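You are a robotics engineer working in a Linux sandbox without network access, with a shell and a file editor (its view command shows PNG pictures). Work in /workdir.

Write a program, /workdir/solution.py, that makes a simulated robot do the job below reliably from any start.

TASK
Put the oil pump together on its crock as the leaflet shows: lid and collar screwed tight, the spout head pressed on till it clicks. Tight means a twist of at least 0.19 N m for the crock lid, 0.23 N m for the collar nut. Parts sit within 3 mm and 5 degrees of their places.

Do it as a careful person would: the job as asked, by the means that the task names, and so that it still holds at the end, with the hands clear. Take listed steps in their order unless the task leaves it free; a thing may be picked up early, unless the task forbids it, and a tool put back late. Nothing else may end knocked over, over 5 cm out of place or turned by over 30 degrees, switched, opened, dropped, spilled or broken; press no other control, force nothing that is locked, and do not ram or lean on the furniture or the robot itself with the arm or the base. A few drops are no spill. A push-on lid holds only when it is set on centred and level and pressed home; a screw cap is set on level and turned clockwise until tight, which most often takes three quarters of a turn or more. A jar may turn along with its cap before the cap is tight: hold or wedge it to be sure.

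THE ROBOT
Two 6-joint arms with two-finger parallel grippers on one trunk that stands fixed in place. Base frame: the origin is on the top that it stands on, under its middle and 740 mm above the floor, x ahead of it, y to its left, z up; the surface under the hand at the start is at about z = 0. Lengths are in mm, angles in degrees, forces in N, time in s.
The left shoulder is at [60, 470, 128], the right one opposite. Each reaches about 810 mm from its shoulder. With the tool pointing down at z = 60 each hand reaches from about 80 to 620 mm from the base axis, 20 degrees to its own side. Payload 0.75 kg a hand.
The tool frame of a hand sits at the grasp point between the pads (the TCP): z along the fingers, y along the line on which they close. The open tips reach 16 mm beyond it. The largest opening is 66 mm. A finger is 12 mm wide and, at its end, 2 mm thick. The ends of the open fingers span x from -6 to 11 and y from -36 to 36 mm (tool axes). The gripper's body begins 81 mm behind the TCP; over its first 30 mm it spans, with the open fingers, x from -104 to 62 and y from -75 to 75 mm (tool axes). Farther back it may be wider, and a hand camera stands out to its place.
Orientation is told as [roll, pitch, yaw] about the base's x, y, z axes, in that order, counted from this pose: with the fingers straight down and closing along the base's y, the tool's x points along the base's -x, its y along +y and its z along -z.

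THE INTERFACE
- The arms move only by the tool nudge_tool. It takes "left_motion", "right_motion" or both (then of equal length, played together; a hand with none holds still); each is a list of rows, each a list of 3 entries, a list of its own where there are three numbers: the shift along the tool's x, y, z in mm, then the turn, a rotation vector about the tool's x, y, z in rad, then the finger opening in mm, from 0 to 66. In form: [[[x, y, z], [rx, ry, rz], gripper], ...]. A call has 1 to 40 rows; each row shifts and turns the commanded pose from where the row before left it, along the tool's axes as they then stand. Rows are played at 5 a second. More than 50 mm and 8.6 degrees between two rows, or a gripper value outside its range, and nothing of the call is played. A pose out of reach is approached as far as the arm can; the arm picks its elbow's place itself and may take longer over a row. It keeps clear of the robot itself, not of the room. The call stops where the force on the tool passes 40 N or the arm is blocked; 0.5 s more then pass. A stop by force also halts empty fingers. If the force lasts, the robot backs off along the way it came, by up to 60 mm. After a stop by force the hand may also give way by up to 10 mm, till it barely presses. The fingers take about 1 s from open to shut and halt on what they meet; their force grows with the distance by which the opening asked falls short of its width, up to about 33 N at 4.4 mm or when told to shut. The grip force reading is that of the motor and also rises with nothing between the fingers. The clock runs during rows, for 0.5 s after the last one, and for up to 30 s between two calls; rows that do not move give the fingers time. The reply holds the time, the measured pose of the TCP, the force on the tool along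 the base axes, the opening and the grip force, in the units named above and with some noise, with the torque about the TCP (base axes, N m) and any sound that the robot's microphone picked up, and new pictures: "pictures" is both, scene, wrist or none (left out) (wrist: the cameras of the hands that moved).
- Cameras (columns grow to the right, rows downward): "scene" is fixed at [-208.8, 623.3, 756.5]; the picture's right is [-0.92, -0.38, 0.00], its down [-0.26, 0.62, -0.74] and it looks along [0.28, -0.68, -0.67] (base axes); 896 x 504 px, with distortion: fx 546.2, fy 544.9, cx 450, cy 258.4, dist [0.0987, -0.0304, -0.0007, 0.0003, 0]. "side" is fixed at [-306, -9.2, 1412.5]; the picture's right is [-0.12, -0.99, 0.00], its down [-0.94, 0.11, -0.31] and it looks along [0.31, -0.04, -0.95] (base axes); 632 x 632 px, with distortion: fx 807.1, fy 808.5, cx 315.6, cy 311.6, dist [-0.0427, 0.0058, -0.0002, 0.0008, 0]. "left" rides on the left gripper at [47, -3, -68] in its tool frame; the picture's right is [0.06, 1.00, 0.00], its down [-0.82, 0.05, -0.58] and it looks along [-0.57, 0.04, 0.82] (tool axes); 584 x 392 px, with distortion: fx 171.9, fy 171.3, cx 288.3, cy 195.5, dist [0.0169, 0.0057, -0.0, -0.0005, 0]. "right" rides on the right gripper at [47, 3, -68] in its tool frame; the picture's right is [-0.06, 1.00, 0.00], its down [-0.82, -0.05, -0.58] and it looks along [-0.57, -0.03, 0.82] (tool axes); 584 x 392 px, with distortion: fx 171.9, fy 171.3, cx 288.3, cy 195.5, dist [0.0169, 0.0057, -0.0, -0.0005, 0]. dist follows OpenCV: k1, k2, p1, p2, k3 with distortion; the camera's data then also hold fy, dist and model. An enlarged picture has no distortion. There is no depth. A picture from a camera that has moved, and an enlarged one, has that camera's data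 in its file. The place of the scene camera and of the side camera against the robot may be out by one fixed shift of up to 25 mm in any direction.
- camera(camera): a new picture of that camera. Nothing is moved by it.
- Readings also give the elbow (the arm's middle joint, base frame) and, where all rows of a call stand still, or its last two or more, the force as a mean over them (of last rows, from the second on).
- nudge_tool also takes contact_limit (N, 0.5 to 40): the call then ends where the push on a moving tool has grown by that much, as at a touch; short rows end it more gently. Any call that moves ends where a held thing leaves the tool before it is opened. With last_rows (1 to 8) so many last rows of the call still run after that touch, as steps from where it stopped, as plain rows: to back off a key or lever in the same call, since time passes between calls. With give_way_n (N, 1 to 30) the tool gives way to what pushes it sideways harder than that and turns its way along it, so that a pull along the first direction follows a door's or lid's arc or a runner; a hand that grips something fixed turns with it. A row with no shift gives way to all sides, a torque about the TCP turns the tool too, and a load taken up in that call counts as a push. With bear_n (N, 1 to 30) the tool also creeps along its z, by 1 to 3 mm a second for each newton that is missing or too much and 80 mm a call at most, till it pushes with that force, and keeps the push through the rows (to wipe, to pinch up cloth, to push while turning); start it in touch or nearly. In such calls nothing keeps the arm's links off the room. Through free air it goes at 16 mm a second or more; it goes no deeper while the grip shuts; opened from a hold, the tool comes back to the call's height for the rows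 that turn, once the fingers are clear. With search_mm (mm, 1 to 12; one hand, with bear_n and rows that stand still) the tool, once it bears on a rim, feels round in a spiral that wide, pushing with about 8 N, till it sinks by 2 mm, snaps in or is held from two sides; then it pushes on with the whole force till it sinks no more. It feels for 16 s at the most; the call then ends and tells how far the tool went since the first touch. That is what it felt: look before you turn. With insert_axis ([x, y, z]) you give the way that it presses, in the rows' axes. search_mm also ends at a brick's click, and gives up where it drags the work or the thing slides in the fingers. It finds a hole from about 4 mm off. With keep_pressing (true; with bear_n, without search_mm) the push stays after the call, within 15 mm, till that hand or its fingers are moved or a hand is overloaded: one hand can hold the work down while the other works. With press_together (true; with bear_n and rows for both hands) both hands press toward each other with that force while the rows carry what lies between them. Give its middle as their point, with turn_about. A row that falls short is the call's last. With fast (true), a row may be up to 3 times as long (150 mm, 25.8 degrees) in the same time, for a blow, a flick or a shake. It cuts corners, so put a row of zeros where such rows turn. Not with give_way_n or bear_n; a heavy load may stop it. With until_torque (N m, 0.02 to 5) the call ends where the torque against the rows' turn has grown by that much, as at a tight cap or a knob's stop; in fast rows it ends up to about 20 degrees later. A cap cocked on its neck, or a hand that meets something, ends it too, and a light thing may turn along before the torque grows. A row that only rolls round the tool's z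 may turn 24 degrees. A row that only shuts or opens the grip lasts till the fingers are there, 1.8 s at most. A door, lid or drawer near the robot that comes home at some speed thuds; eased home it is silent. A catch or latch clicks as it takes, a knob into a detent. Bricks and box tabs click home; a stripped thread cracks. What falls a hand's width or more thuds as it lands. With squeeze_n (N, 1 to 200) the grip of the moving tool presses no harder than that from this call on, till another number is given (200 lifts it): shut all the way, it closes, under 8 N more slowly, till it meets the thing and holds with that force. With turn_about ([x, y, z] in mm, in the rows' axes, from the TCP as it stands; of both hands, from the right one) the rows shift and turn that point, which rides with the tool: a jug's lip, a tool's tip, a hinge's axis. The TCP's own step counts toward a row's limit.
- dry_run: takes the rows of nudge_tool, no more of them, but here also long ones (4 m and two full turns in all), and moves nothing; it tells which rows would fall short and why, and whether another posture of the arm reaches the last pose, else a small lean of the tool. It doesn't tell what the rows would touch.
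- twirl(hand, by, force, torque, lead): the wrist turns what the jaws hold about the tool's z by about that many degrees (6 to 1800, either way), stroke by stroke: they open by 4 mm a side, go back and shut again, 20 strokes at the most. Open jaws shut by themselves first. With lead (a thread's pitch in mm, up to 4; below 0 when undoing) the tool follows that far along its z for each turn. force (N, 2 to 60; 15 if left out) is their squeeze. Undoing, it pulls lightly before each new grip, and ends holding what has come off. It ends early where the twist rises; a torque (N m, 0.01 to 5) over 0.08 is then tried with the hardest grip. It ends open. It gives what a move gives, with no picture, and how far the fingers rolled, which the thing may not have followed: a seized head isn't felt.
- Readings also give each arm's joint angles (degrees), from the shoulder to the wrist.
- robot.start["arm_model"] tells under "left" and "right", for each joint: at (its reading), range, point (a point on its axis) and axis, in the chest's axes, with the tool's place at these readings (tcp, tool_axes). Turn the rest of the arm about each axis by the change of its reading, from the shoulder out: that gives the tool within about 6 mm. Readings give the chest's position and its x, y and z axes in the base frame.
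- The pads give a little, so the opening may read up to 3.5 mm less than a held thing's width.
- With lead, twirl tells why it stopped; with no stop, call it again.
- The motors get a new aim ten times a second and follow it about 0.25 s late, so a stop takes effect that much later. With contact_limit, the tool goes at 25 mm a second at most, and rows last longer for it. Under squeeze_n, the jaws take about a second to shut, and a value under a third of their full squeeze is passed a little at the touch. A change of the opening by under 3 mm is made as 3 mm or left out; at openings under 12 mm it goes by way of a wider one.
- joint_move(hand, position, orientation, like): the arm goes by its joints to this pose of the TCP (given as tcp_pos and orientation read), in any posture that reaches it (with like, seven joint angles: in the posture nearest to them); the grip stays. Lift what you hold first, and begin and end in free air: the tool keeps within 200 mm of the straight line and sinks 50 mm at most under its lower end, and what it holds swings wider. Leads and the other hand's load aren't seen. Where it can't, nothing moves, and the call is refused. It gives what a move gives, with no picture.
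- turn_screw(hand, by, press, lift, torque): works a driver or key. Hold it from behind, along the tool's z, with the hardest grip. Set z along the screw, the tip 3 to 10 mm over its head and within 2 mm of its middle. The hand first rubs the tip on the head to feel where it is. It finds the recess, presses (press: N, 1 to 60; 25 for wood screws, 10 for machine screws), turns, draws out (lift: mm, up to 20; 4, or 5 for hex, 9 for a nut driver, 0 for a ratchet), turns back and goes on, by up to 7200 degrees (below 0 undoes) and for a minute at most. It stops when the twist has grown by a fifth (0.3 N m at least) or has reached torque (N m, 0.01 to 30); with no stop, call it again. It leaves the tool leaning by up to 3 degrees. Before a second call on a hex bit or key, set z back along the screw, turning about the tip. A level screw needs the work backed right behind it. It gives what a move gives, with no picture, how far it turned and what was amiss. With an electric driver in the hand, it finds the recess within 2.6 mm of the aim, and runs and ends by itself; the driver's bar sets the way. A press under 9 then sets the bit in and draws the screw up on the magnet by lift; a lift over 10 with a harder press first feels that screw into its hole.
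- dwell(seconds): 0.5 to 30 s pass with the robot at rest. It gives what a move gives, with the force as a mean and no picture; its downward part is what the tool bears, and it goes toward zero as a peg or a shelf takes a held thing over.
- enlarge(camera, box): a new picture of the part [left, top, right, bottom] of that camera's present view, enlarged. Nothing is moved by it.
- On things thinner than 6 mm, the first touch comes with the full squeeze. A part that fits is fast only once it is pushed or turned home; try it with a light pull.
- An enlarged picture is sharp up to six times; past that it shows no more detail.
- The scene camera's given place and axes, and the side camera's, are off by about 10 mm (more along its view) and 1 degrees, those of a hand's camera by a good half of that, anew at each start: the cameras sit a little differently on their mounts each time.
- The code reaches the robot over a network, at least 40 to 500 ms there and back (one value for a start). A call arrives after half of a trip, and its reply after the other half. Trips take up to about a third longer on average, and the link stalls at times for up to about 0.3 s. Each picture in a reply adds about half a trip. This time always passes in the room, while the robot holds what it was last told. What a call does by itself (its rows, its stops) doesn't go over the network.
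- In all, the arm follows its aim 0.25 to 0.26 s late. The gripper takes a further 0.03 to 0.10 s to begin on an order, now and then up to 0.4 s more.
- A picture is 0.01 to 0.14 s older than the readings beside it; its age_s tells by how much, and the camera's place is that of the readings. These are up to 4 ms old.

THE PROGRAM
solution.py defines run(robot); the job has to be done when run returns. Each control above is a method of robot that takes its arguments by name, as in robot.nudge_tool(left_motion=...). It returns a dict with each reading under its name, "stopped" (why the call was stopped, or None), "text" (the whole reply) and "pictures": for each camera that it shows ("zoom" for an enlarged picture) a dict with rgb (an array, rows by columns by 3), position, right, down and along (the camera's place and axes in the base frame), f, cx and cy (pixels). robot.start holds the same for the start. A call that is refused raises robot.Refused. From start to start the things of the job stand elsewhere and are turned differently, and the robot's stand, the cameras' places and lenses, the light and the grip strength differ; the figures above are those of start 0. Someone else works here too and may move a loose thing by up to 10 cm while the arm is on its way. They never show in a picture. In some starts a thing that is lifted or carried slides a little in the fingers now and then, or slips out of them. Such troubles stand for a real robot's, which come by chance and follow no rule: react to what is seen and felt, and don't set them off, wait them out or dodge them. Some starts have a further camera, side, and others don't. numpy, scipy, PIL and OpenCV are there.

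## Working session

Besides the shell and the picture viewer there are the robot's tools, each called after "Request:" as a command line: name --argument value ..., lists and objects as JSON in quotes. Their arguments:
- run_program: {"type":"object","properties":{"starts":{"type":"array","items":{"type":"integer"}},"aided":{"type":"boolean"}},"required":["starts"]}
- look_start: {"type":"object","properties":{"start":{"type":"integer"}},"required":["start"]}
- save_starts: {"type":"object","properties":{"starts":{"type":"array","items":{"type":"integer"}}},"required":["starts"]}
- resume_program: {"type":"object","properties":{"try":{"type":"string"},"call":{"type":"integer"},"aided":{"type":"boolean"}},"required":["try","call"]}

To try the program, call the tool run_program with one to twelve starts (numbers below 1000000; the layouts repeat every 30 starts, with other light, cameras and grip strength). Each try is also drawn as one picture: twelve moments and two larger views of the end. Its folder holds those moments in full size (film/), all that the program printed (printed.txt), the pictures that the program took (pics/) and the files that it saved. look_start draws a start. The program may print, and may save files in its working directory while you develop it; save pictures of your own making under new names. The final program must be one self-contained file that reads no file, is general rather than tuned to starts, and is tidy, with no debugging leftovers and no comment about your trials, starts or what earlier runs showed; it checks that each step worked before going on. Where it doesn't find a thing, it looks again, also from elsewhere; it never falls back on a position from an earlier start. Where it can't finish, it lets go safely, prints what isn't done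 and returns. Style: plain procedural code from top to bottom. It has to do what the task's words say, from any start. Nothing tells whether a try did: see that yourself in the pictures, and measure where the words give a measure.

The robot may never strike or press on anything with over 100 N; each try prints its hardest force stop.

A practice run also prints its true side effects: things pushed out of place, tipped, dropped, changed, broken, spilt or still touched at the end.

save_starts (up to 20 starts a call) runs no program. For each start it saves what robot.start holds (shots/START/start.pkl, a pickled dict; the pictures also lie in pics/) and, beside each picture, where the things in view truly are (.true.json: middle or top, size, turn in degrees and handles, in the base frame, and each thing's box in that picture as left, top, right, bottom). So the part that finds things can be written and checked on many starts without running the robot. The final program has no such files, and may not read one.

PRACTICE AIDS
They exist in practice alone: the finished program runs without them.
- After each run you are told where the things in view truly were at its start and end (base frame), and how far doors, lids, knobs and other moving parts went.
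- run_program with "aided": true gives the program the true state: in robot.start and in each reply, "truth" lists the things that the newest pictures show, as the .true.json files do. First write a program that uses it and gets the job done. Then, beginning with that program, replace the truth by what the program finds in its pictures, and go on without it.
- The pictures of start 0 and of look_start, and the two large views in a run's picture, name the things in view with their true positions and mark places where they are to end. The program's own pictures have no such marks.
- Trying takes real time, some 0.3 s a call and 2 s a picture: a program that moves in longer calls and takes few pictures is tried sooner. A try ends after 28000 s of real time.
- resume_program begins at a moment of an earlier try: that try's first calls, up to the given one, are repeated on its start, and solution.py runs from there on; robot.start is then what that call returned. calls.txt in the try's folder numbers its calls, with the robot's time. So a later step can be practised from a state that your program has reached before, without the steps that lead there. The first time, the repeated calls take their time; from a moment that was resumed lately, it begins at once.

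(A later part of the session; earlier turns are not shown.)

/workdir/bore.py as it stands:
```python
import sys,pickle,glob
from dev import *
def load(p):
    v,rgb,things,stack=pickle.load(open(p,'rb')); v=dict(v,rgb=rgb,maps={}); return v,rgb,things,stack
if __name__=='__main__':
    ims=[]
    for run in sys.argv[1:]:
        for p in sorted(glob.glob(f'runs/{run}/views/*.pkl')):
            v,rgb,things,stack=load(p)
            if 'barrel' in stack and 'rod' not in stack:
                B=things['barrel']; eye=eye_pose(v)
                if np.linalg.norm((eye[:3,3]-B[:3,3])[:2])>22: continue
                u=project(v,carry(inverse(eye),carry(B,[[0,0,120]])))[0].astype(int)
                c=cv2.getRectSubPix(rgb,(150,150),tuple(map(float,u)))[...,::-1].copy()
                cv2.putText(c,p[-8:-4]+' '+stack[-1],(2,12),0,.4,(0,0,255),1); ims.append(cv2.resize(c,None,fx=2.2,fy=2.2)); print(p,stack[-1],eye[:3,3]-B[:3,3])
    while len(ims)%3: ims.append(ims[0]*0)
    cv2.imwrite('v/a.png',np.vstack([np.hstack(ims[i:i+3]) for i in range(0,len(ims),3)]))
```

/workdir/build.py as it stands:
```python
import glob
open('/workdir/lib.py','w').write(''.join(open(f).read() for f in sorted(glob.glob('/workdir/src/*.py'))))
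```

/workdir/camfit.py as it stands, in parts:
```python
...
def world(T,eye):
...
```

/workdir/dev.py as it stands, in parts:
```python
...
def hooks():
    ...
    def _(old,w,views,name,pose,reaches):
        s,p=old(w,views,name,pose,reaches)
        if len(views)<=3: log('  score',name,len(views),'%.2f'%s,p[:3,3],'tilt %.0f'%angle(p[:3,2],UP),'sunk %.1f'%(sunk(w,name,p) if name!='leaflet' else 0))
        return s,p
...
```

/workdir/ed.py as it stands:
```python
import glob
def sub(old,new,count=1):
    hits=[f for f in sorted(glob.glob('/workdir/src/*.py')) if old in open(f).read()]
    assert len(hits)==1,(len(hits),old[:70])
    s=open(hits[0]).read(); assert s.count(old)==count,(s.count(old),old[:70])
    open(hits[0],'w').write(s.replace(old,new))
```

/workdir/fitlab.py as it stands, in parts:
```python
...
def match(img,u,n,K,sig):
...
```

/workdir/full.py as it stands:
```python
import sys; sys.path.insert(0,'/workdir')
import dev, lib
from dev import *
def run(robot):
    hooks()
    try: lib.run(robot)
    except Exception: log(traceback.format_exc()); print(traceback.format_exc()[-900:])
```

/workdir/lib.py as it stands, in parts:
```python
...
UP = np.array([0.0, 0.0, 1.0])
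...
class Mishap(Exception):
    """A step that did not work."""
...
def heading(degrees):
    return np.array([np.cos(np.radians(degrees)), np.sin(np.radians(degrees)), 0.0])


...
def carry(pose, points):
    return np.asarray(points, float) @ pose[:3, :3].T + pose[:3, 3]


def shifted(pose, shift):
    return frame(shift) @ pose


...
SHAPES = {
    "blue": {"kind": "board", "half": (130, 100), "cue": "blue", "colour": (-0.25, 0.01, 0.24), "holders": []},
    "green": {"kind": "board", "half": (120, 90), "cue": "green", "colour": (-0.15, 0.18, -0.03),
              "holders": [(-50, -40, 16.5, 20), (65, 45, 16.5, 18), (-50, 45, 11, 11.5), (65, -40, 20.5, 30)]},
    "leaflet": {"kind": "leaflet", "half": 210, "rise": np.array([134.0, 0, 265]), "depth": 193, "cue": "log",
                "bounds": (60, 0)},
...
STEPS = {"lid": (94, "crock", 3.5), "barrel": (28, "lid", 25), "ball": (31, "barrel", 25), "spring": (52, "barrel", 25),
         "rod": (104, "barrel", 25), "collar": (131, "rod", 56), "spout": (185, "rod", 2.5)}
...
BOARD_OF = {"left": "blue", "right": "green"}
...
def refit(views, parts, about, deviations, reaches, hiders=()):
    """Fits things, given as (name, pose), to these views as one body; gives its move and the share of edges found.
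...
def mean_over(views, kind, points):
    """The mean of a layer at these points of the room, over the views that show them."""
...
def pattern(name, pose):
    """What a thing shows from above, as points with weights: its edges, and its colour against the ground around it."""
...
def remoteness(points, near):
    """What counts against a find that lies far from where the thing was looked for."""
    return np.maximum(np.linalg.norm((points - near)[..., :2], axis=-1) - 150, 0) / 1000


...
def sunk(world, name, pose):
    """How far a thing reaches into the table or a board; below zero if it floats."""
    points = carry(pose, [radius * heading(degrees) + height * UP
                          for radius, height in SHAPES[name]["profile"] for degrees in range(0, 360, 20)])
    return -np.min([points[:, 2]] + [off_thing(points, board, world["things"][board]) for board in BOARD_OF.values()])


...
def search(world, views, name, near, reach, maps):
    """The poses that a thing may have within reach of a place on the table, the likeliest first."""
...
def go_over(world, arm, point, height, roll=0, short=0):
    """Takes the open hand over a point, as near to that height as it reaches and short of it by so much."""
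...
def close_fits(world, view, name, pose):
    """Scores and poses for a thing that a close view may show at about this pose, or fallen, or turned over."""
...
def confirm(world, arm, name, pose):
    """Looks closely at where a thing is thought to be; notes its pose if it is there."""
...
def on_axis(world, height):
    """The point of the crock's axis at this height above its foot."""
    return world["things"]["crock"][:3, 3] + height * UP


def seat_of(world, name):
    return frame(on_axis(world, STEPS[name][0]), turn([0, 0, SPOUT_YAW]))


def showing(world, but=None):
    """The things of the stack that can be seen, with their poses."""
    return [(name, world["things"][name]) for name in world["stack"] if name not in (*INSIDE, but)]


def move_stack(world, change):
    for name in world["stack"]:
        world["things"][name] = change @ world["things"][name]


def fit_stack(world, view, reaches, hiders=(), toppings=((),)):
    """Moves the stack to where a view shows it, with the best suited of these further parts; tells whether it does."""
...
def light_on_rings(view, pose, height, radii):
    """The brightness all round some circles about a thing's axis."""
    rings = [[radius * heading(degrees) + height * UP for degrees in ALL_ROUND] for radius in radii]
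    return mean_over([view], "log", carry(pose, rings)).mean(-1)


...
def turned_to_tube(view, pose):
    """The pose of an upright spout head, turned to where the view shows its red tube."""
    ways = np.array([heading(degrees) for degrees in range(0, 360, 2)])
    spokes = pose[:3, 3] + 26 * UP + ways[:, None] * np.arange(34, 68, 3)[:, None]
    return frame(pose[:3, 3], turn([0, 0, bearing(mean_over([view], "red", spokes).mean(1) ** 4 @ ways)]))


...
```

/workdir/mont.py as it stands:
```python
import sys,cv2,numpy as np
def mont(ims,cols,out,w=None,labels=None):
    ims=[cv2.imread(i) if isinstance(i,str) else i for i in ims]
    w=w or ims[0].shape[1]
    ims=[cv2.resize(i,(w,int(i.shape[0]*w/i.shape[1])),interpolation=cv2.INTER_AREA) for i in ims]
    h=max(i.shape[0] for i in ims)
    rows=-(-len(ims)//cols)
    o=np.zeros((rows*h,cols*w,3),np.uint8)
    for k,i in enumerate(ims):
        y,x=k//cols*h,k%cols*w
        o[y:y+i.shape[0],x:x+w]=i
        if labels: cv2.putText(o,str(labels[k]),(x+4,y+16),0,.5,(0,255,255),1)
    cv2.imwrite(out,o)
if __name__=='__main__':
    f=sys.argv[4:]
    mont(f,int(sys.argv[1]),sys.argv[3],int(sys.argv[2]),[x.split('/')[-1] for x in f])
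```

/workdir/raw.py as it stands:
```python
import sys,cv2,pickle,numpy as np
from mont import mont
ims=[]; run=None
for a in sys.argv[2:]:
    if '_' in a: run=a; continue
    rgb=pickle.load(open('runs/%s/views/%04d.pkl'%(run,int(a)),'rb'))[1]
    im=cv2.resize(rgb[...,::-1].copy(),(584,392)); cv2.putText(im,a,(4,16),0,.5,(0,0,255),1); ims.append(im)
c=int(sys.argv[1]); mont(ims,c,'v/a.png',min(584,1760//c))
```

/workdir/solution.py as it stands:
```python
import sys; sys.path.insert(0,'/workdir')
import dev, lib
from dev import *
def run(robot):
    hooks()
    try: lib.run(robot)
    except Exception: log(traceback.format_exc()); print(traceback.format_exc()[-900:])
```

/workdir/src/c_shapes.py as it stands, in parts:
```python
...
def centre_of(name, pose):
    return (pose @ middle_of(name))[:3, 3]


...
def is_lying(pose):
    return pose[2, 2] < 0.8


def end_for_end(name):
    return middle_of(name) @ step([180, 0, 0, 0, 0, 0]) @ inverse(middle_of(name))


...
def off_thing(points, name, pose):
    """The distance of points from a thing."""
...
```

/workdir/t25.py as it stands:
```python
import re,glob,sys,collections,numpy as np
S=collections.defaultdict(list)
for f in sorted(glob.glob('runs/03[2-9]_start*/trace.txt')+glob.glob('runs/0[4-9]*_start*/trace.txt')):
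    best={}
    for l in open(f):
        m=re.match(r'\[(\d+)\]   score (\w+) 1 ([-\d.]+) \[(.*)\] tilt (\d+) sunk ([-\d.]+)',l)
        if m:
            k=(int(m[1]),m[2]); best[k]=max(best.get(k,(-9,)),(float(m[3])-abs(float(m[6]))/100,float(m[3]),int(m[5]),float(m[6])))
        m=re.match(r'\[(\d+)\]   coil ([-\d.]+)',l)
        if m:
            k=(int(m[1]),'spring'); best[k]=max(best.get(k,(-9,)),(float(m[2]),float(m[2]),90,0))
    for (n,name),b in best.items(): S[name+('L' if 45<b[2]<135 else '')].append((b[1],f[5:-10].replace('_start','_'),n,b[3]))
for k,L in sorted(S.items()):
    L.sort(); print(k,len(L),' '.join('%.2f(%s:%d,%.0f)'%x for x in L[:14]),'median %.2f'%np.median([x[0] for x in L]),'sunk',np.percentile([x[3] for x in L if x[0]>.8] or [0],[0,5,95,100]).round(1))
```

```bash
cd /workdir && cat > t26.py <<'EOF'
# supports of parts on the stack, when there and when not
from bore import *
import re,collections
def best(v,w,name):
    pose=seat_of(w,name); pose=turned_to_tube(v,pose) if name=='spout' else pose
    fits=[(*refit([v],[(name,p)],p,[2,2,4,1,1,4],reaches,showing(w)),p) for p in [shifted(pose,h*UP) for h in (0,4,8,12)] for reaches in ([4,3,2,1,.5],[1.5,1,.5])]
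    c,s,p=max(fits,key=lambda f:f[1]); p=c@p
    con=sum(mean_over([v],kind,points)@weights for kind,points,weights in pattern(name,p)[1:])
    return s,con,p
ORDER=['crock',*STEPS]
if __name__=='__main__':
  for run in sys.argv[1:]:
    out=[]
    for l in open(f'runs/{run}/trace.txt'):
        m=re.match(r'\[(\d+)\]   on_stack (\w+) (\w+)',l)
        if not m or m[2] in('ball',) : continue
        n=int(m[1]); name=m[2]
        if name=='spring': n=max(int(p[-8:-4]) for p in glob.glob(f'runs/{run}/views/*.pkl') if int(p[-8:-4])<n)
        v,rgb,things,stack=load(f'runs/{run}/views/{n:04d}.pkl')
        w={'things':things,'stack':list(stack),'last seen':{}}
        tops=[[(name,shifted(seat_of(w,name),o*UP))] for o in (0,8) if name!='spring']
        fit_stack(w,v,[12,10,8,6,4,2,1],(),[(),*tops])
        if name!='spring':
            s,c,p=best(v,w,name); out.append('%s+%.2f'%(name,s)); things[name]=p; w['stack'].append(name)
        nxt={'lid':'barrel','spring':'rod','rod':'collar','collar':'spout'}.get(name)
        if nxt: out.append('%s-%.2f'%(nxt,best(v,w,nxt)[0]))
    print(run,*out,flush=True)
EOF
grep -E "03[45]" v/runs.txt > v/r2.txt; (python t26.py $(awk 'NR%2' v/r2.txt) > v/p1.txt & python t26.py $(awk 'NR%2==0' v/r2.txt) > v/p2.txt; wait); cat v/p1.txt v/p2.txt | sort; python raw.py 3 035_start66 234 033_start11 231 035_start47 232 034_start14 416 032_start7 397 035_start44 293
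```

```text
034_start13 lid+0.65 barrel-0.47 lid+0.65 barrel-0.43 barrel+0.65 rod-0.35 rod+0.67 collar-0.31 collar+0.80 spout-0.20 collar+0.82 spout-0.20 spout+0.80
034_start14 lid+0.64 barrel-0.41 lid+0.64 barrel-0.35 barrel+0.68 rod-0.28 rod+0.68 collar-0.36 collar+0.78 spout-0.15 collar+0.79 spout-0.17 spout+0.78
034_start15 lid+0.64 barrel-0.40 lid+0.62 barrel-0.39 barrel+0.64 rod-0.36 rod+0.71 collar-0.45 collar+0.77 spout-0.16 collar+0.79 spout-0.15 spout+0.79
034_start17 lid+0.69 barrel-0.49 lid+0.69 barrel-0.37 barrel+0.60 rod-0.28 rod+0.69 collar-0.38 collar+0.83 spout-0.14 collar+0.85 spout-0.14 spout+0.84
034_start19 lid+0.67 barrel-0.49 lid+0.66 barrel-0.39 barrel+0.55 rod-0.29 rod+0.63 collar-0.39 collar+0.80 spout-0.17 collar+0.78 spout-0.19 spout+0.80
034_start35 lid+0.70 barrel-0.47 lid+0.69 barrel-0.40 barrel+0.53
034_start36 lid+0.72 barrel-0.52 lid+0.70 barrel-0.40 barrel+0.64 rod-0.29 rod+0.58 collar-0.26 collar+0.82 spout-0.24 collar+0.83 spout-0.23 spout+0.82
034_start4 lid+0.66 barrel-0.45 lid+0.64 barrel-0.35 barrel+0.67 rod-0.30 rod+0.67 collar-0.39 collar+0.78 spout-0.18 collar+0.82 spout-0.15 spout+0.77
034_start5 lid+0.72 barrel-0.51 lid+0.71 barrel-0.40 barrel+0.74 rod-0.31 rod-0.31
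034_start6 lid+0.67 barrel-0.51 lid+0.67 barrel-0.39 barrel+0.72 rod-0.35 rod+0.68 collar-0.37 collar+0.81 spout-0.17 collar+0.84 spout-0.16 spout+0.81
035_start34 lid+0.63 barrel-0.44 lid+0.63 barrel-0.39 barrel+0.53 rod-0.33 rod+0.71 collar-0.34 collar+0.74 spout-0.18 collar+0.76 spout-0.19 spout+0.78
035_start35 lid+0.70 barrel-0.49 lid+0.70 barrel-0.40 barrel+0.49 barrel+0.48
035_start39 lid+0.59 barrel-0.46 lid+0.57 barrel-0.37 barrel+0.69 rod-0.34 rod+0.65 collar-0.32 collar+0.65 spout-0.20 collar+0.73 spout-0.22 spout+0.72
035_start42 lid+0.68 barrel-0.44 lid+0.67 barrel-0.35 barrel+0.72 rod-0.35 rod+0.67 collar-0.32 collar+0.81 spout-0.16 collar+0.83 spout-0.14 spout+0.80
035_start44 lid+0.68 barrel-0.45 lid+0.68 barrel-0.42 barrel+0.59 rod-0.34 rod+0.65 collar-0.41 collar+0.80 spout-0.16 collar+0.77 spout-0.15 spout+0.81
035_start45 lid+0.68 barrel-0.46 lid+0.68 barrel-0.41 barrel+0.53 rod-0.35 rod+0.63 collar-0.40 collar+0.76 spout-0.18 collar+0.77 spout-0.17 spout+0.79
035_start47 lid+0.65 barrel-0.47 lid+0.65 barrel-0.38 barrel+0.61 rod-0.33 rod+0.69 collar-0.32 collar+0.77 spout-0.18 collar+0.80 spout-0.18 spout+0.80
035_start5 lid+0.72 barrel-0.51 lid+0.69 barrel-0.41 barrel+0.72 rod-0.32 rod+0.70 collar-0.38 collar+0.85 spout-0.18 collar+0.85 spout-0.17 spout+0.82
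035_start65 lid+0.72 barrel-0.54 lid+0.71 barrel-0.42 barrel+0.56 rod-0.29 rod+0.72 collar-0.36 collar+0.81 spout-0.14 collar+0.83 spout-0.14 spout+0.85
035_start66 lid+0.64 barrel-0.46 lid+0.62 barrel-0.39 barrel+0.56 rod-0.25 rod+0.67 collar-0.34 collar+0.75 spout-0.15 collar+0.72 spout-0.15 spout+0.80
```

View /workdir/v/a.png

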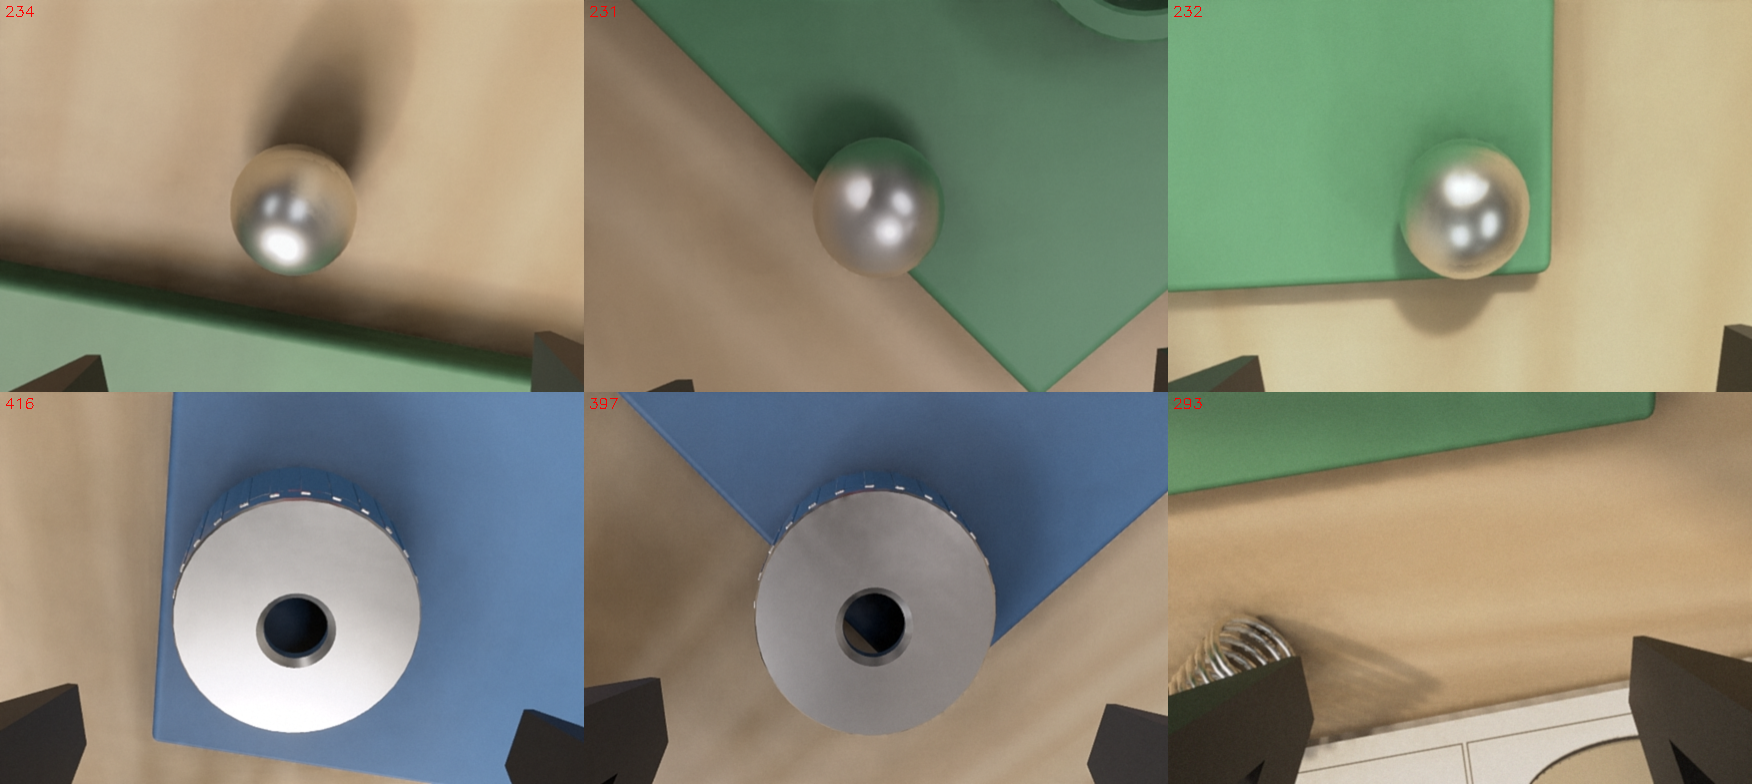

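```bash
cd /workdir && cat > t27.py <<'EOF'
from t26 import *
for run in sys.argv[1:]:
    out=[]; txt=open(f'runs/{run}/trace.txt').read()
    m=re.search(r'\[(\d+)\]   fit crock .* (0\.[5-9]\d) at',txt)
    v,rgb,things,stack=load(f'runs/{run}/views/{int(m[1]):04d}.pkl'); w={'things':things,'stack':list(stack),'last seen':{}}
    fit_stack(w,v,[12,10,8,6,4,2,1]); out.append('lid-%.2f'%best(v,w,'lid')[0])
    for m in list(re.finditer(r'\[(\d+)\]   on_stack (lid|barrel) (\w+)',txt))[1:3]:
        n=int(m[1]); name=m[2]
        v,rgb,things,stack=load(f'runs/{run}/views/{n:04d}.pkl'); w={'things':things,'stack':list(stack),'last seen':{}}
        fit_stack(w,v,[12,10,8,6,4,2,1],(),[(),*[[(name,shifted(seat_of(w,name),o*UP))] for o in (0,8)]])
        if name=='lid': things['lid']=best(v,w,'lid')[2]; w['stack'].append('lid')
        s,c,p=best(v,w,'barrel')
        out.append('%s %.2f %.2f'%('+' if name=='barrel' else '-',s,np.median(light_on_rings(v,p,120,[16,18]))-np.median(light_on_rings(v,things['lid'],18,[40,45]))))
    for n in sorted({int(x) for x in re.findall(r'\[(\d+)\]   score ball 1 ',txt)})[:2]:
        v,rgb,things,stack=load(f'runs/{run}/views/{n:04d}.pkl'); w={'things':things,'stack':list(stack)}
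        for off in ([0,0,0],[17,0,0],[0,-17,0]):
            s,p=max(close_fits(w,v,'ball',shifted(things['ball'],off)),key=lambda f:f[0])
            c,r=refit([v],[('held ball',p)],p,[.01]*3+[2,2,.01],[2,1,.5])
            if off[0]+off[1]==0: out.append('| ball %.2f rim %.2f d%.1f'%(s,r,np.linalg.norm((c@p-p)[:3,3])))
            elif np.linalg.norm((p-things['ball'])[:3,3])>8: out.append('(%.2f %.2f)'%(s,r))
    print(run,*out,flush=True)
EOF
(python t27.py $(awk 'NR%2' v/r2.txt) 033_start11 > v/p1.txt & python t27.py $(awk 'NR%2==0' v/r2.txt) 032_start7 > v/p2.txt; wait); cat v/p1.txt v/p2.txt | sort
```

```text
032_start7 lid-0.23 - 0.38 -0.06 + 0.61 0.83 | ball 0.67 rim 0.65 d1.1 (0.61 0.51) | ball 0.65 rim 0.62 d0.6 (0.01 0.05)
033_start11 lid-0.22 - 0.38 -0.09 + 0.68 0.64 | ball 0.66 rim 0.67 d0.4 (0.66 0.47) | ball 0.55 rim 0.64 d0.7 (0.56 0.38)
034_start13 lid-0.22 - 0.43 -0.10 + 0.65 0.81 | ball 0.77 rim 0.46 d0.2 (-0.02 0.12) | ball 0.68 rim 0.43 d0.2
034_start14 lid-0.20 - 0.35 -0.14 + 0.68 0.83 | ball 0.78 rim 0.49 d0.1 | ball 0.61 rim 0.46 d0.4 (-0.03 0.13)
034_start15 lid-0.18 - 0.39 -0.15 + 0.64 0.91 | ball 0.69 rim 0.69 d0.8 | ball 0.66 rim 0.66 d0.8
034_start17 lid-0.19 - 0.37 -0.03 + 0.60 0.80 | ball 0.72 rim 0.69 d0.1 | ball 0.62 rim 0.66 d0.7
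034_start19 lid-0.21 - 0.39 0.00 + 0.55 1.00 | ball 0.79 rim 0.54 d0.5 (-0.01 0.07) | ball 0.68 rim 0.55 d0.8
034_start35 lid-0.23 - 0.40 -0.35 + 0.53 0.94 | ball 0.69 rim 0.52 d0.3 (0.73 0.37) | ball 0.62 rim 0.52 d0.8
034_start36 lid-0.25 - 0.40 -0.08 + 0.64 0.64 | ball 0.76 rim 0.63 d0.2 (0.05 0.23) (0.73 0.43) | ball 0.68 rim 0.61 d0.8
034_start4 lid-0.22 - 0.35 -0.12 + 0.67 0.83 | ball 0.83 rim 0.60 d0.2 | ball 0.70 rim 0.53 d0.9
034_start5 lid-0.23 - 0.40 -0.11 + 0.74 0.77 | ball 0.78 rim 0.40 d0.3 (0.72 0.34) | ball 0.60 rim 0.60 d0.7 (0.04 0.09)
034_start6 lid-0.22 - 0.39 -0.24 + 0.72 0.73 | ball 0.76 rim 0.68 d0.2 (-0.02 0.25) | ball 0.73 rim 0.62 d0.7
035_start34 lid-0.22 - 0.39 -0.09 + 0.53 0.99 | ball 0.77 rim 0.51 d0.3 | ball 0.70 rim 0.52 d1.0
035_start35 lid-0.22 - 0.40 -0.32 + 0.49 0.93
035_start39 lid-0.18 - 0.37 -0.13 + 0.69 0.72 | ball 0.80 rim 0.65 d0.3 | ball 0.64 rim 0.59 d0.2
035_start42 lid-0.24 - 0.35 -0.15 + 0.72 0.75 | ball 0.83 rim 0.68 d0.2 | ball 0.65 rim 0.63 d0.4
035_start44 lid-0.20 - 0.42 -0.08 + 0.59 1.01 | ball 0.77 rim 0.60 d0.6 | ball 0.63 rim 0.52 d0.9
035_start45 lid-0.18 - 0.41 0.02 + 0.53 0.98 | ball 0.74 rim 0.55 d0.7 | ball 0.66 rim 0.58 d0.6
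035_start47 lid-0.21 - 0.38 -0.08 + 0.61 0.81 | ball 0.70 rim 0.60 d0.4 | ball 0.55 rim 0.53 d0.6 (0.18 0.23)
035_start5 lid-0.22 - 0.41 -0.13 + 0.72 0.79 | ball 0.78 rim 0.40 d0.3 (0.73 0.35) | ball 0.60 rim 0.56 d0.7 (0.04 0.16) (0.52 0.30)
035_start65 lid-0.20 - 0.42 -0.57 + 0.56 0.82 | ball 0.70 rim 0.48 d0.4 (0.00 0.12) (0.68 0.39) | ball 0.58 rim 0.52 d0.6
035_start66 lid-0.21 - 0.39 -0.02 + 0.56 0.99 | ball 0.64 rim 0.61 d0.7 | ball 0.54 rim 0.75 d1.8 (0.03 0.18)
```

```bash
cd /workdir && cat > t28.py <<'EOF'
import re,glob,collections,numpy as np
L=[]
for f in sorted(glob.glob('runs/03[2-9]_start*/trace.txt')+glob.glob('runs/0[4-9]*_start*/trace.txt')):
    best={}
    for l in open(f):
        m=re.match(r'\[(\d+)\]   fit (crock\S*) \[(.*?)\] ([\d.]+)',l)
        if m: best[int(m[1])]=max(best.get(int(m[1]),(0,)),(float(m[4]),m[2].split('+')[-1]))
    L+=[(*b,f[5:-10].replace('_start','_'),n) for n,b in best.items()]
L.sort(); print(len(L)); print(*['%.2f %s %s:%d |'%x for x in L[:50]])
EOF
python t28.py; for r in 47 66 42 45; do echo == $r; grep -n -E "=====|glide False|grip 0|!!" runs/035_start$r/trace.txt | cut -c1-190; done
```

```text
622
0.00 lid 032_17:176 | 0.12 barrel 033_14:799 | 0.14 crock 033_18:37 | 0.27 crock 033_2:37 | 0.31 crock 035_34:37 | 0.42 rod 033_2:430 | 0.59 lid 035_66:193 | 0.60 lid 034_36:220 | 0.61 barrel 035_66:328 | 0.62 crock 032_17:61 | 0.62 crock 035_47:64 | 0.63 crock 032_7:61 | 0.63 crock 033_14:64 | 0.63 crock 035_65:61 | 0.63 rod 033_18:422 | 0.64 barrel 033_12:359 | 0.64 barrel 034_15:362 | 0.64 barrel 034_19:372 | 0.64 barrel 034_19:431 | 0.64 barrel 035_35:223 | 0.64 barrel 035_35:227 | 0.64 crock 034_14:91 | 0.64 crock 035_39:62 | 0.64 crock 035_47:37 | 0.64 crock 035_66:37 | 0.64 rod 033_0:428 | 0.65 barrel 034_36:321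 | 0.65 barrel 035_66:390 | 0.65 crock 034_17:63 | 0.65 rod 034_19:462 | 0.65 rod 035_39:411 | 0.66 barrel 033_12:332 | 0.66 barrel 035_44:348 | 0.66 collar 032_8:581 | 0.66 crock 034_4:62 | 0.66 crock 035_39:37 | 0.66 crock 035_66:66 | 0.66 lid 034_19:218 | 0.66 lid 035_34:186 | 0.66 rod 034_15:423 | 0.66 rod 035_47:425 | 0.67 barrel 033_14:677 | 0.67 barrel 034_13:336 | 0.67 barrel 034_13:394 | 0.67 barrel 035_44:285 | 0.67 barrel 035_47:356 | 0.67 barrel 035_66:354 | 0.67 collar 035_45:598 | 0.67 crock 032_8:61 | 0.67 crock 033_0:64 |
== 47
3:[34] ===== lid
20:[54]   grip 0 -> 52.4 33.2
29:[83]   glide False 117->102 now 104.6 lag [ 2.2  0.5 -1.2  0.8  0.5  2.8] lat 1.5 Fz [3, 3, -1, 0, 7, 11, 3]
49:[104]   grip 0 -> 51.6 33.6
59:[127]   grip 0 -> 52.9 33.2
68:[144]   grip 0 -> 51.8 33.3
69:[145]    !! stopped in row 19 (left hand): the torque grew by the amount asked; the commanded pose is now the measured one stopped in row 19 (left hand): the torque grew by the amount ask
99:[158] ===== barrel
146:[179]   grip 0 -> 37.8 19.1
195:[227] ===== ball
211:[244]   grip 0 -> 16.7 9.6
222:[264]    !! None heard: thud
234:[274] ===== spring
252:[292]   grip 0 -> 22.1 19.3
275:[332] ===== rod
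291:[349]   grip 0 -> 10.8 22.7
331:[395] ===== collar
358:[418]   grip 0 -> 50.0 33.3
368:[460]   glide False 173->136 now 141.1 lag [ 2.4  1.7  3.  -1.4 -3.4 -0.9  1.5  0.9  2.8  0.8  0.8  2.3  5. ] lat 1.6 Fz [-2, 5, 5, 4, 3, 4, 4, 5, 8, 4, 4, 5, 11, 10]
388:[481]   grip 0 -> 49.1 32.6
397:[494]   grip 0 -> 50.0 32.8
406:[510]   grip 0 -> 50.0 33.1
408:[512]    !! stopped in row 34 (left hand): the torque grew by the amount asked; the commanded pose is now the measured one stopped in row 34 (left hand): the torque grew by the amount as
423:[531]   grip 0 -> 48.6 32.9
424:[532]    !! stopped in row 3 (left hand): the torque grew by the amount asked; the commanded pose is now the measured one stopped in row 3 (left hand): the torque grew by the amount aske
450:[541] ===== spout
476:[559]   grip 0 -> 42.1 32.7
485:[582]   glide False 209->194 now 197.7 lag [-1.6 -1.6  1.3  0.6  2.7  3.8] lat 0.8 Fz [4, 9, -1, 9, -4, 11, 0]
489:[586]    !! None heard: snap
== 66
3:[34] ===== lid
20:[57]   grip 0 -> 51.8 25.8
30:[87]   glide False 101->99 now 103.5 lag [5.] lat 0.1 Fz [17, 1]
50:[114]   grip 0 -> 52.0 25.4
59:[127]   grip 0 -> 52.6 25.8
68:[140]   grip 0 -> 53.1 26.2
69:[141]    !! stopped in row 25 (left hand): the torque grew by the amount asked; the commanded pose is now the measured one stopped in row 25 (left hand): the torque grew by the amount ask
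103:[158] ===== barrel
150:[185]   grip 0 -> 30.1 20.7
181:[229] ===== ball
197:[248]   grip 0 -> 16.7 9.8
208:[267]    !! None heard: thud
220:[277] ===== spring
238:[294]   grip 0 -> 22.1 18.1
261:[331] ===== rod
277:[347]   grip 0 -> 10.6 26.1
326:[390] ===== collar
353:[410]   grip 0 -> 49.1 26.4
363:[456]   glide False 175->137 now 142.1 lag [ 1.3 -1.7  0.2 -0.7  0.7 -0.5 -0.7  0.2  0.   0.3  3.   1.2  3.7] lat 1.2 Fz [1, 5, 5, 4, 1, 3, 3, 3, 4, 3, 3, 7, 13, -2]
383:[477]   grip 0 -> 49.0 26.3
392:[488]   grip 0 -> 50.0 26.1
401:[508]   grip 0 -> 49.1 26.0
403:[510]    !! stopped in row 37 (left hand): the torque grew by the amount asked; the commanded pose is now the measured one stopped in row 37 (left hand): the torque grew by the amount as
432:[522] ===== spout
458:[539]   grip 0 -> 42.1 25.8
468:[562]   glide False 194->191 now 195.7 lag [4.7] lat 1.0 Fz [11, 10]
471:[565]    !! None heard: snap
== 42
3:[34] ===== lid
20:[54]   grip 0 -> 52.7 30.3
30:[81]   glide False 101->99 now 105.7 lag [4.6] lat 0.6 Fz [10, -4]
50:[104]   grip 0 -> 53.0 29.6
59:[117]   grip 0 -> 51.7 30.3
68:[130]   grip 0 -> 52.4 29.8
69:[131]    !! stopped in row 25 (left hand): the torque grew by the amount asked; the commanded pose is now the measured one stopped in row 25 (left hand): the torque grew by the amount ask
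97:[142] ===== barrel
144:[172]   grip 0 -> 29.9 18.2
175:[218] ===== ball
191:[237]   grip 0 -> 16.7 10.7
202:[260]    !! None heard: thud
214:[270] ===== spring
232:[287]   grip 0 -> 22.8 17.6
255:[327] ===== rod
271:[343]   grip 0 -> 10.5 22.1
311:[382] ===== collar
338:[405]   grip 0 -> 48.6 29.7
368:[471]   grip 0 -> 50.0 30.3
377:[487]   grip 0 -> 48.6 29.5
386:[500]   grip 0 -> 49.6 30.1
394:[519]   grip 0 -> 50.0 30.4
395:[520]    !! stopped in row 39 (left hand): the torque grew by the amount asked; the commanded pose is now the measured one stopped in row 39 (left hand): the torque grew by the amount as
427:[535] ===== spout
453:[553]   grip 0 -> 41.8 29.6
467:[578]    !! None heard: snap
== 45
3:[34] ===== lid
20:[54]   grip 0 -> 51.5 30.8
29:[82]   glide False 116->101 now 106.6 lag [ 0.2  0.8 -5.1 -0.1  2.7  5.2] lat 0.9 Fz [3, 2, 2, -7, 8, 8, -5]
39:[113]   glide False 101->99 now 103.5 lag [4.5] lat 0.3 Fz [15, -1]
59:[134]   grip 0 -> 53.0 30.7
68:[150]   grip 0 -> 52.0 30.6
77:[162]   grip 0 -> 52.3 30.7
78:[163]    !! stopped in row 20 (left hand): the torque grew by the amount asked; the commanded pose is now the measured one stopped in row 20 (left hand): the torque grew by the amount ask
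107:[175] ===== barrel
124:[195]   grip 0 -> 36.4 18.9
164:[245] ===== ball
180:[262]   grip 0 -> 16.6 11.9
205:[297] ===== spring
223:[316]   grip 0 -> 22.6 17.8
246:[359] ===== rod
262:[376]   grip 0 -> 10.9 21.3
302:[414] ===== collar
329:[434]   grip 0 -> 49.9 30.6
359:[498]   grip 0 -> 49.4 30.8
367:[513]   grip 0 -> 48.6 31.0
376:[526]   grip 0 -> 49.9 31.0
384:[539]   grip 0 -> 48.9 31.2
386:[541]    !! stopped in row 39 (left hand): the torque grew by the amount asked; the commanded pose is now the measured one stopped in row 39 (left hand): the torque grew by the amount as
401:[561]   grip 0 -> 49.9 30.4
402:[562]    !! stopped in row 3 (left hand): the torque grew by the amount asked; the commanded pose is now the measured one stopped in row 3 (left hand): the torque grew by the amount aske
432:[575] ===== spout
458:[591]   grip 0 -> 42.4 30.3
473:[621]    !! None heard: snap
```

```bash
cd /workdir && sed -i 's/for x in L\[:14\]),/for x in [y for y in L if y[0]>.45][:26]),/' t25.py && python t25.py | grep -E "^(barrel|rod|spring)" | sed 's/03//g'
```

```text
barrel 87 0.46(5_35:304,-0) 0.46(5_35:439,-0) 0.48(5_35:508,0) 0.52(5_35:373,-0) 0.53(5_35:237,0) 0.53(5_35:509,-0) 0.55(5_35:305,-0) 0.55(5_35:372,-0) 0.55(5_35:440,-0) 0.57(5_35:238,-0) 0.73(3_0:150,-0) 0.75(5_34:165,-1) 0.80(4_35:161,-0) 0.80(5_34:162,-1) 0.80(5_35:160,-0) 0.80(5_44:163,-0) 0.80(5_44:166,-1) 0.82(5_65:153,-0) 0.86(3_2:2,-0) 0.86(4_13:171,-1) 0.86(4_5:169,-0) 0.87(3_18:169,-1) 0.87(4_19:195,-0) 0.88(2_1:166,-0) 0.88(4_15:163,-0) 0.88(5_5:159,-0) median 0.86 sunk [-1.  -0.8  1.   1.3]
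barrelL 45 0.79(2_17:2,-2) 0.88(2_17:206,-1) 0.88(5_47:166,-0) 0.91(4_36:201,4) 0.93(4_36:177,6) 0.94(4_6:191,5) 0.97(4_17:166,1) 0.97(5_66:163,6) 0.99(2_17:368,1) 0.99(4_6:163,7) 1.02(3_12:169,3) 1.02(5_42:147,5) 1.(5_47:163,1) 1.05(5_42:159,3) 1.06(5_66:173,6) 1.08(3_12:159,4) 1.11(2_17:157,2) 1.15(2_17:154,2) 1.16(4_17:163,2) 1.17(2_17:365,1) median 0.42 sunk [-0.7 -0.2  6.3  6.8]
rod 66 0.97(5_66:333,8) 0.97(5_66:336,8) 0.98(4_36:392,8) 0.98(5_34:336,8) 0.99(4_19:377,8) 1.01(3_11:332,8) 1.01(3_12:337,8) 1.01(4_19:380,8) 1.01(4_36:395,8) 1.01(5_44:353,8) 1.01(5_45:361,8) 1.01(5_45:364,8) 1.02(3_12:340,8) 1.02(5_34:339,8) 1.02(5_44:356,8) 1.02(5_47:337,8) 1.(2_1:346,8) 1.(2_1:349,8) 1.(3_10:329,8) 1.(3_18:340,8) 1.(3_18:343,8) 1.(3_2:373,8) 1.(4_15:339,8) 1.(4_4:338,8) 1.04(3_0:315,8) 1.04(3_0:318,8) median 1.04 sunk [7.8 7.9 8.2 8.2]
rodL 29 0.46(3_14:509,4) 0.49(3_14:512,13) 0.50(3_14:593,-4) 0.52(3_14:513,24) 0.52(3_14:595,7) 0.54(3_14:596,9) 0.55(3_14:459,-1) 0.55(3_14:527,0) 0.55(3_14:569,3) 0.55(3_14:639,1) 0.56(3_14:501,0) 0.56(3_14:636,11) 0.59(3_14:637,5) 0.63(3_14:5,-8) 0.63(3_14:504,-10) 0.72(3_14:711,-0) 0.82(3_14:643,1) 0.83(3_14:710,2) 0.85(3_14:714,0) 0.86(3_14:752,8) 0.95(3_14:779,1) 0.98(3_14:647,-0) 1.05(3_14:776,2) 1.09(3_14:755,0) median 0.55 sunk [-0.5 -0.3  5.9  7.8]
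spring 87 0.52(2_4:343,-1) 0.53(2_4:276,-1) 0.54(2_4:283,-1) 0.55(2_4:290,-1) 0.57(2_4:356,-1) 0.59(2_4:313,-1) 0.60(5_44:298,-1) 0.62(2_4:280,-1) 0.62(2_4:294,-1) 0.64(2_4:287,-1) 0.64(2_4:297,-1) 0.64(2_4:323,-1) 0.66(2_4:326,-1) 0.69(2_4:273,-1) 0.69(2_4:353,-1) 0.81(3_11:277,-1) 0.82(3_10:271,-1) 0.85(4_5:386,-1) 0.86(4_13:278,-1) 0.86(4_5:372,-1) 0.86(5_45:299,7) 0.87(3_2:314,8) 0.87(5_65:265,-1) 0.88(4_5:360,-1) 0.88(4_5:399,-1) 0.89(2_1:290,-1) median 0.86 sunk [-1.1 -0.9  8.2  8.9]
springL 69 0.46(2_17:494,-0) 0.47(2_17:622,0) 0.47(2_17:664,0) 0.47(2_17:814,0) 0.48(2_17:598,0) 0.48(2_17:600,0) 0.48(2_17:728,-0) 0.48(2_17:792,0) 0.50(2_17:856,0) 0.51(2_17:726,0) 0.52(2_17:484,-0) 0.53(2_17:750,-0) 0.54(2_17:748,0) 0.54(2_17:790,0) 0.54(2_17:812,-0) 0.55(2_17:536,-0) 0.56(2_17:620,0) 0.56(2_17:662,-0) 0.57(2_17:492,0) 0.59(2_17:534,0) 0.59(2_17:686,0) 0.59(2_4:271,0) 0.59(2_4:321,0) 0.61(2_4:263,0) 0.61(2_4:351,0) 0.75(3_14:274,0) median 0.59 sunk [0. 0. 0. 0.]
```

```bash
cd /workdir && cat > e5.py <<'EOF'
from ed import sub
sub('''SQUEEZE = {''','''# The least score with which a part counts as seen, loose on the table and on the stack.
SEEN_LOOSE = {"lid": 0.62, "barrel": 0.65, "ball": 0.4, "spring": 0.72, "rod": 0.7, "collar": 0.66, "spout": 0.8}
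SEEN_STACKED = {"lid": 0.42, "barrel": 0.35, "rod": 0.47, "collar": 0.55, "spout": 0.48}
SQUEEZE = {''')
sub('''    sure = score > {"ball": 0.5, "spring": 0.72}.get(name, 0.62)
    if sure:
        world["things"][name] = pose
    return sure
''','''    if score > SEEN_LOOSE[name]:
        world["things"][name] = pose
    else:
        world["things"].pop(name, None)
    return name in world["things"]
''')
sub('''            return arm
        world["things"].pop(name, None)
    raise Mishap(f"the {name} is nowhere''','''            return arm
    raise Mishap(f"the {name} is nowhere''')
sub('''            go_over(world, other, centre_of(name, world["things"][name]), 210)
            confirm(world, other, name, world["things"][name])
''','''            go_over(world, other, centre_of(name, world["things"][name]), 210)
            if not confirm(world, other, name, world["things"][name]):
                raise Mishap(f"the {other['name']} hand does not see the {name}")
''')
sub('''    fits, starts = [], [(0, pose)]
''','''    fits, starts = [], [(0.1 * (name == "collar" and is_lying(pose)), pose)]
''')
sub('''        starts.append((0.1, pose @ end_for_end(name)))''','''        starts.append((0.1 + starts[0][0], pose @ end_for_end(name)))''')
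sub('''    found.sort(key=lambda entry: remoteness(entry[1][:3, 3], near) - entry[0])
''','''    found.sort(key=lambda entry: remoteness(entry[1][:3, 3], near) + misplaced(world, name, entry[1]) - entry[0])
''')
sub('''def sunk(world, name, pose):
    """How far a thing reaches into the table or a board; below zero if it floats."""
    points = carry(pose, [radius * heading(degrees) + height * UP
                          for radius, height in SHAPES[name]["profile"] for degrees in range(0, 360, 20)])
    return -np.min([points[:, 2]] + [off_thing(points, board, world["things"][board]) for board in BOARD_OF.values()])
''','''def misplaced(world, name, pose):
    """What counts against a find that floats, or that reaches into the table or a board."""
    points = carry(pose, [radius * heading(degrees) + height * UP
                          for radius, height in SHAPES[name].get("profile", [(0, 0)]) for degrees in range(0, 360, 20)])
    return abs(np.min([points[:, 2]] + [off_thing(points, board, world["things"][board]) for board in BOARD_OF.values()])) / 100
''')
sub("fit[0] - abs(sunk(world, name, fit[1])) / 100","fit[0] - misplaced(world, name, fit[1])")
sub('''    things["crock"] = search(world, views, "crock", middle, 200, {})[0]
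    for hand''','''    for hand''')
sub('''    world["last seen"] = {name: centre_of(name, things[name]) for name in STEPS}''','''    things["crock"] = search(world, views, "crock", middle, 200, {})[0]
    world["last seen"] = {name: centre_of(name, things[name]) for name in STEPS}''')
sub('''    if support > 0.45:
        move_stack(world, change)
        world["last seen"]["crock"] = on_axis(world, 0)
    return support > 0.45''','''    if support > 0.48:
        move_stack(world, change)
        world["last seen"]["crock"] = on_axis(world, 0)
    return support > 0.48''')
sub('''        pose, there = change @ pose, support > 0.5
''','''        pose, there = change @ pose, support > SEEN_STACKED[name]
        if name == "barrel":
            flange, lid = light_on_rings(view, pose, 120, [16, 18]), light_on_rings(view, things["lid"], 18, [40, 45])
            there = there and np.median(flange) > np.median(lid) + 0.3
''')
sub('''    """Looks whether a part is on the stack, at its seat or above it; if so, notes its pose."""''','''    """Looks whether a part is on the stack, at its seat or above it; if so, notes its pose.

    The white barrel shows few edges, so its flange must also stand out from the dark lid."""''')
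EOF
python e5.py && python build.py && sed -i "s/'sunk %.1f'%(sunk(w,name,p) if name!='leaflet' else 0)/'sunk %.1f'%(100*misplaced(w,name,p))/" dev.py && (python ex.py $(awk 'NR%2' v/runs.txt) > v/p1.txt & python ex.py $(awk 'NR%2==0' v/runs.txt) > v/p2.txt; wait); cat v/p1.txt v/p2.txt | sort
```

```text
032_start0 22s 272 MB crock 6/0 lid 4/1 barrel 8/0 ball 7/0 spring 7/0 rod 8/0 collar 5/-1 spout 3/0
032_start1 21s 282 MB crock 5/0 lid 6/1 barrel 5/0 ball 7/0 spring 5/0 rod 5/0 collar 4/2 spout 6/1
032_start10 25s 278 MB crock 6/0 lid 6/0 barrel 5/0 ball 5/0 spring 6/0 rod 5/0 collar 6/-1 spout 5/0
032_start12 24s 282 MB crock 6/0 lid 5/0 barrel 10/0 ball 8/0 spring 8/0 rod 9/0 collar 4/2 spout 4/1
032_start14 24s 282 MB crock 6/0 lid 6/0 barrel 4/0 ball 4/0 spring 5/-0 rod 4/0 collar 6/1 spout 6/1
032_start16 24s 282 MB crock 3/0 lid 1/0 barrel 5/0 ball 5/0 spring 5/0 rod 5/0 collar 1/-0 spout 3/0
032_start17 23s 282 MB crock 3/0 lid 3/1 barrel 6/1 ball 3/0 spring 7/0 rod 4/0 collar 3/1 spout 5/0
032_start2 23s 282 MB crock 8/0 lid 4/0 barrel 7/0 ball 7/0 spring 7/0 rod 7/0 collar 3/-1 spout 5/0
032_start4 24s 282 MB crock 7/0 lid 6/1 barrel 10/0 ball 7/0 spring 7/0 rod 9/0 collar 5/0 spout 4/0
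032_start7 24s 282 MB crock 3/0 lid 4/1 barrel 6/0 ball 8/0 spring 5/0 rod 8/0 collar 4/0 spout 4/0
032_start8 25s 282 MB crock 13/0 lid 15/1 barrel 9/0 ball 10/0 spring 11/0 rod 9/0 collar 17/1 spout 10/1
032_start9 25s 282 MB crock 2/0 lid 1/0 barrel 3/0 ball 3/0 spring 4/-0 rod 4/0 collar 2/0 spout 2/1
033_start0 25s 282 MB crock 6/0 lid 4/1 barrel 8/0 ball 8/0 spring 8/0 rod 8/0 collar 5/-1 spout 3/0
033_start10 25s 282 MB crock 6/0 lid 5/0 barrel 5/0 ball 5/0 spring 6/0 rod 5/0 collar 5/-1 spout 5/0
033_start11 25s 282 MB crock 6/0 lid 7/0 barrel 8/0 ball 6/0 spring 6/0 rod 7/0 collar 6/1 spout 5/0
033_start12 24s 282 MB crock 6/0 lid 4/1 barrel 12/-5 ball 8/0 spring 8/0 rod 8/0 collar 3/1 spout 3/0
033_start14 23s 282 MB crock 5/0 lid 6/0 barrel 5/0 ball 4/0 spring 5/-0 rod 4/0 collar 6/1 spout 6/0
033_start18 23s 282 MB crock 55/0 lid 7/0 barrel 2/0 ball 4/0 spring 2/0 rod 2/0 collar 5/1 spout 8/1
033_start2 24s 282 MB crock 8/0 lid 4/0 barrel 7/0 ball 7/0 spring 7/0 rod 7/0 collar 3/-1 spout 5/0
033_start9 23s 282 MB crock 2/0 lid 1/0 barrel 4/0 ball 4/0 spring 4/-0 rod 4/0 collar 2/1 spout 2/1
034_start13 24s 282 MB crock 5/0 lid 4/0 barrel 6/0 ball 5/0 spring 6/0 rod 6/0 collar 5/-1 spout 2/1
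034_start14 24s 282 MB crock 5/0 lid 6/0 barrel 4/0 ball 4/0 spring 5/-0 rod 4/0 collar 6/1 spout 6/0
034_start15 25s 282 MB crock 3/0 lid 1/1 barrel 6/0 ball 4/0 spring 5/0 rod 5/0 collar 1/-1 spout 1/-0
034_start17 25s 282 MB crock 3/0 lid 4/1 barrel 6/1 ball 3/0 spring 5/-0 rod 4/0 collar 3/1 spout 5/0
034_start19 25s 282 MB crock 7/0 lid 4/1 barrel 11/0 ball 8/0 spring 9/0 rod 10/0 collar 4/1 spout 3/1
034_start35 25s 282 MB crock 6/0 lid 7/1 barrel 4/0 ball 5/0 spring 6/0 rod 4/0 collar 7/-1 spout 6/0
034_start36 25s 282 MB crock 7/0 lid 6/-0 barrel 8/1 ball 8/0 spring 8/-0 rod 8/0 collar 7/1 spout 8/0
034_start4 25s 282 MB crock 4/0 lid 1/1 barrel 9/0 ball 6/0 spring 4/0 rod 7/0 collar 2/0 spout 1/0
034_start5 24s 282 MB crock 3/0 lid 4/1 barrel 2/0 ball 3/0 spring 3/0 rod 2/0 collar 4/-0 spout 3/0
034_start6 24s 282 MB crock 7/0 lid 6/-0 barrel 5/1 ball 6/0 spring 7/0 rod 5/0 collar 7/0 spout 8/0
035_start34 25s 282 MB crock 9/0 lid 8/1 barrel 9/0 ball 8/0 spring 8/-0 rod 9/0 collar 7/1 spout 6/1
035_start35 25s 284 MB crock 6/0 lid 7/1 barrel 4/0 ball 5/0 spring 6/0 rod 4/0 collar 7/-0 spout 6/0
035_start39 25s 282 MB crock 2/0 lid 3/1 barrel 3/0 ball 3/0 spring 1/-0 rod 3/0 collar 3/1 spout 4/-11
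035_start42 26s 284 MB crock 6/0 lid 4/0 barrel 13/-4 ball 7/0 spring 7/0 rod 8/0 collar 3/0 spout 2/0
035_start44 25s 282 MB crock 7/0 lid 7/0 barrel 6/0 ball 5/0 spring 6/-0 rod 5/0 collar 7/0 spout 7/0
035_start45 25s 284 MB crock 2/0 lid 1/1 barrel 6/0 ball 4/0 spring 4/0 rod 5/0 collar 0/-1 spout 0/-0
035_start47 25s 282 MB crock 4/0 lid 4/1 barrel 7/0 ball 4/0 spring 7/-0 rod 5/0 collar 3/0 spout 5/0
035_start5 25s 284 MB crock 3/0 lid 4/1 barrel 2/0 ball 3/0 spring 3/0 rod 2/0 collar 4/-0 spout 3/0
035_start65 25s 282 MB crock 4/0 lid 5/0 barrel 3/0 ball 5/0 spring 5/0 rod 3/0 collar 5/-0 spout 4/0
035_start66 25s 284 MB crock 10/0 lid 10/-1 barrel 8/0 ball 10/0 spring 9/-0 rod 7/0 collar 10/5 spout 10/0
```

```bash
cd /workdir && cp full.py solution.py
```

```text
(no output)
```

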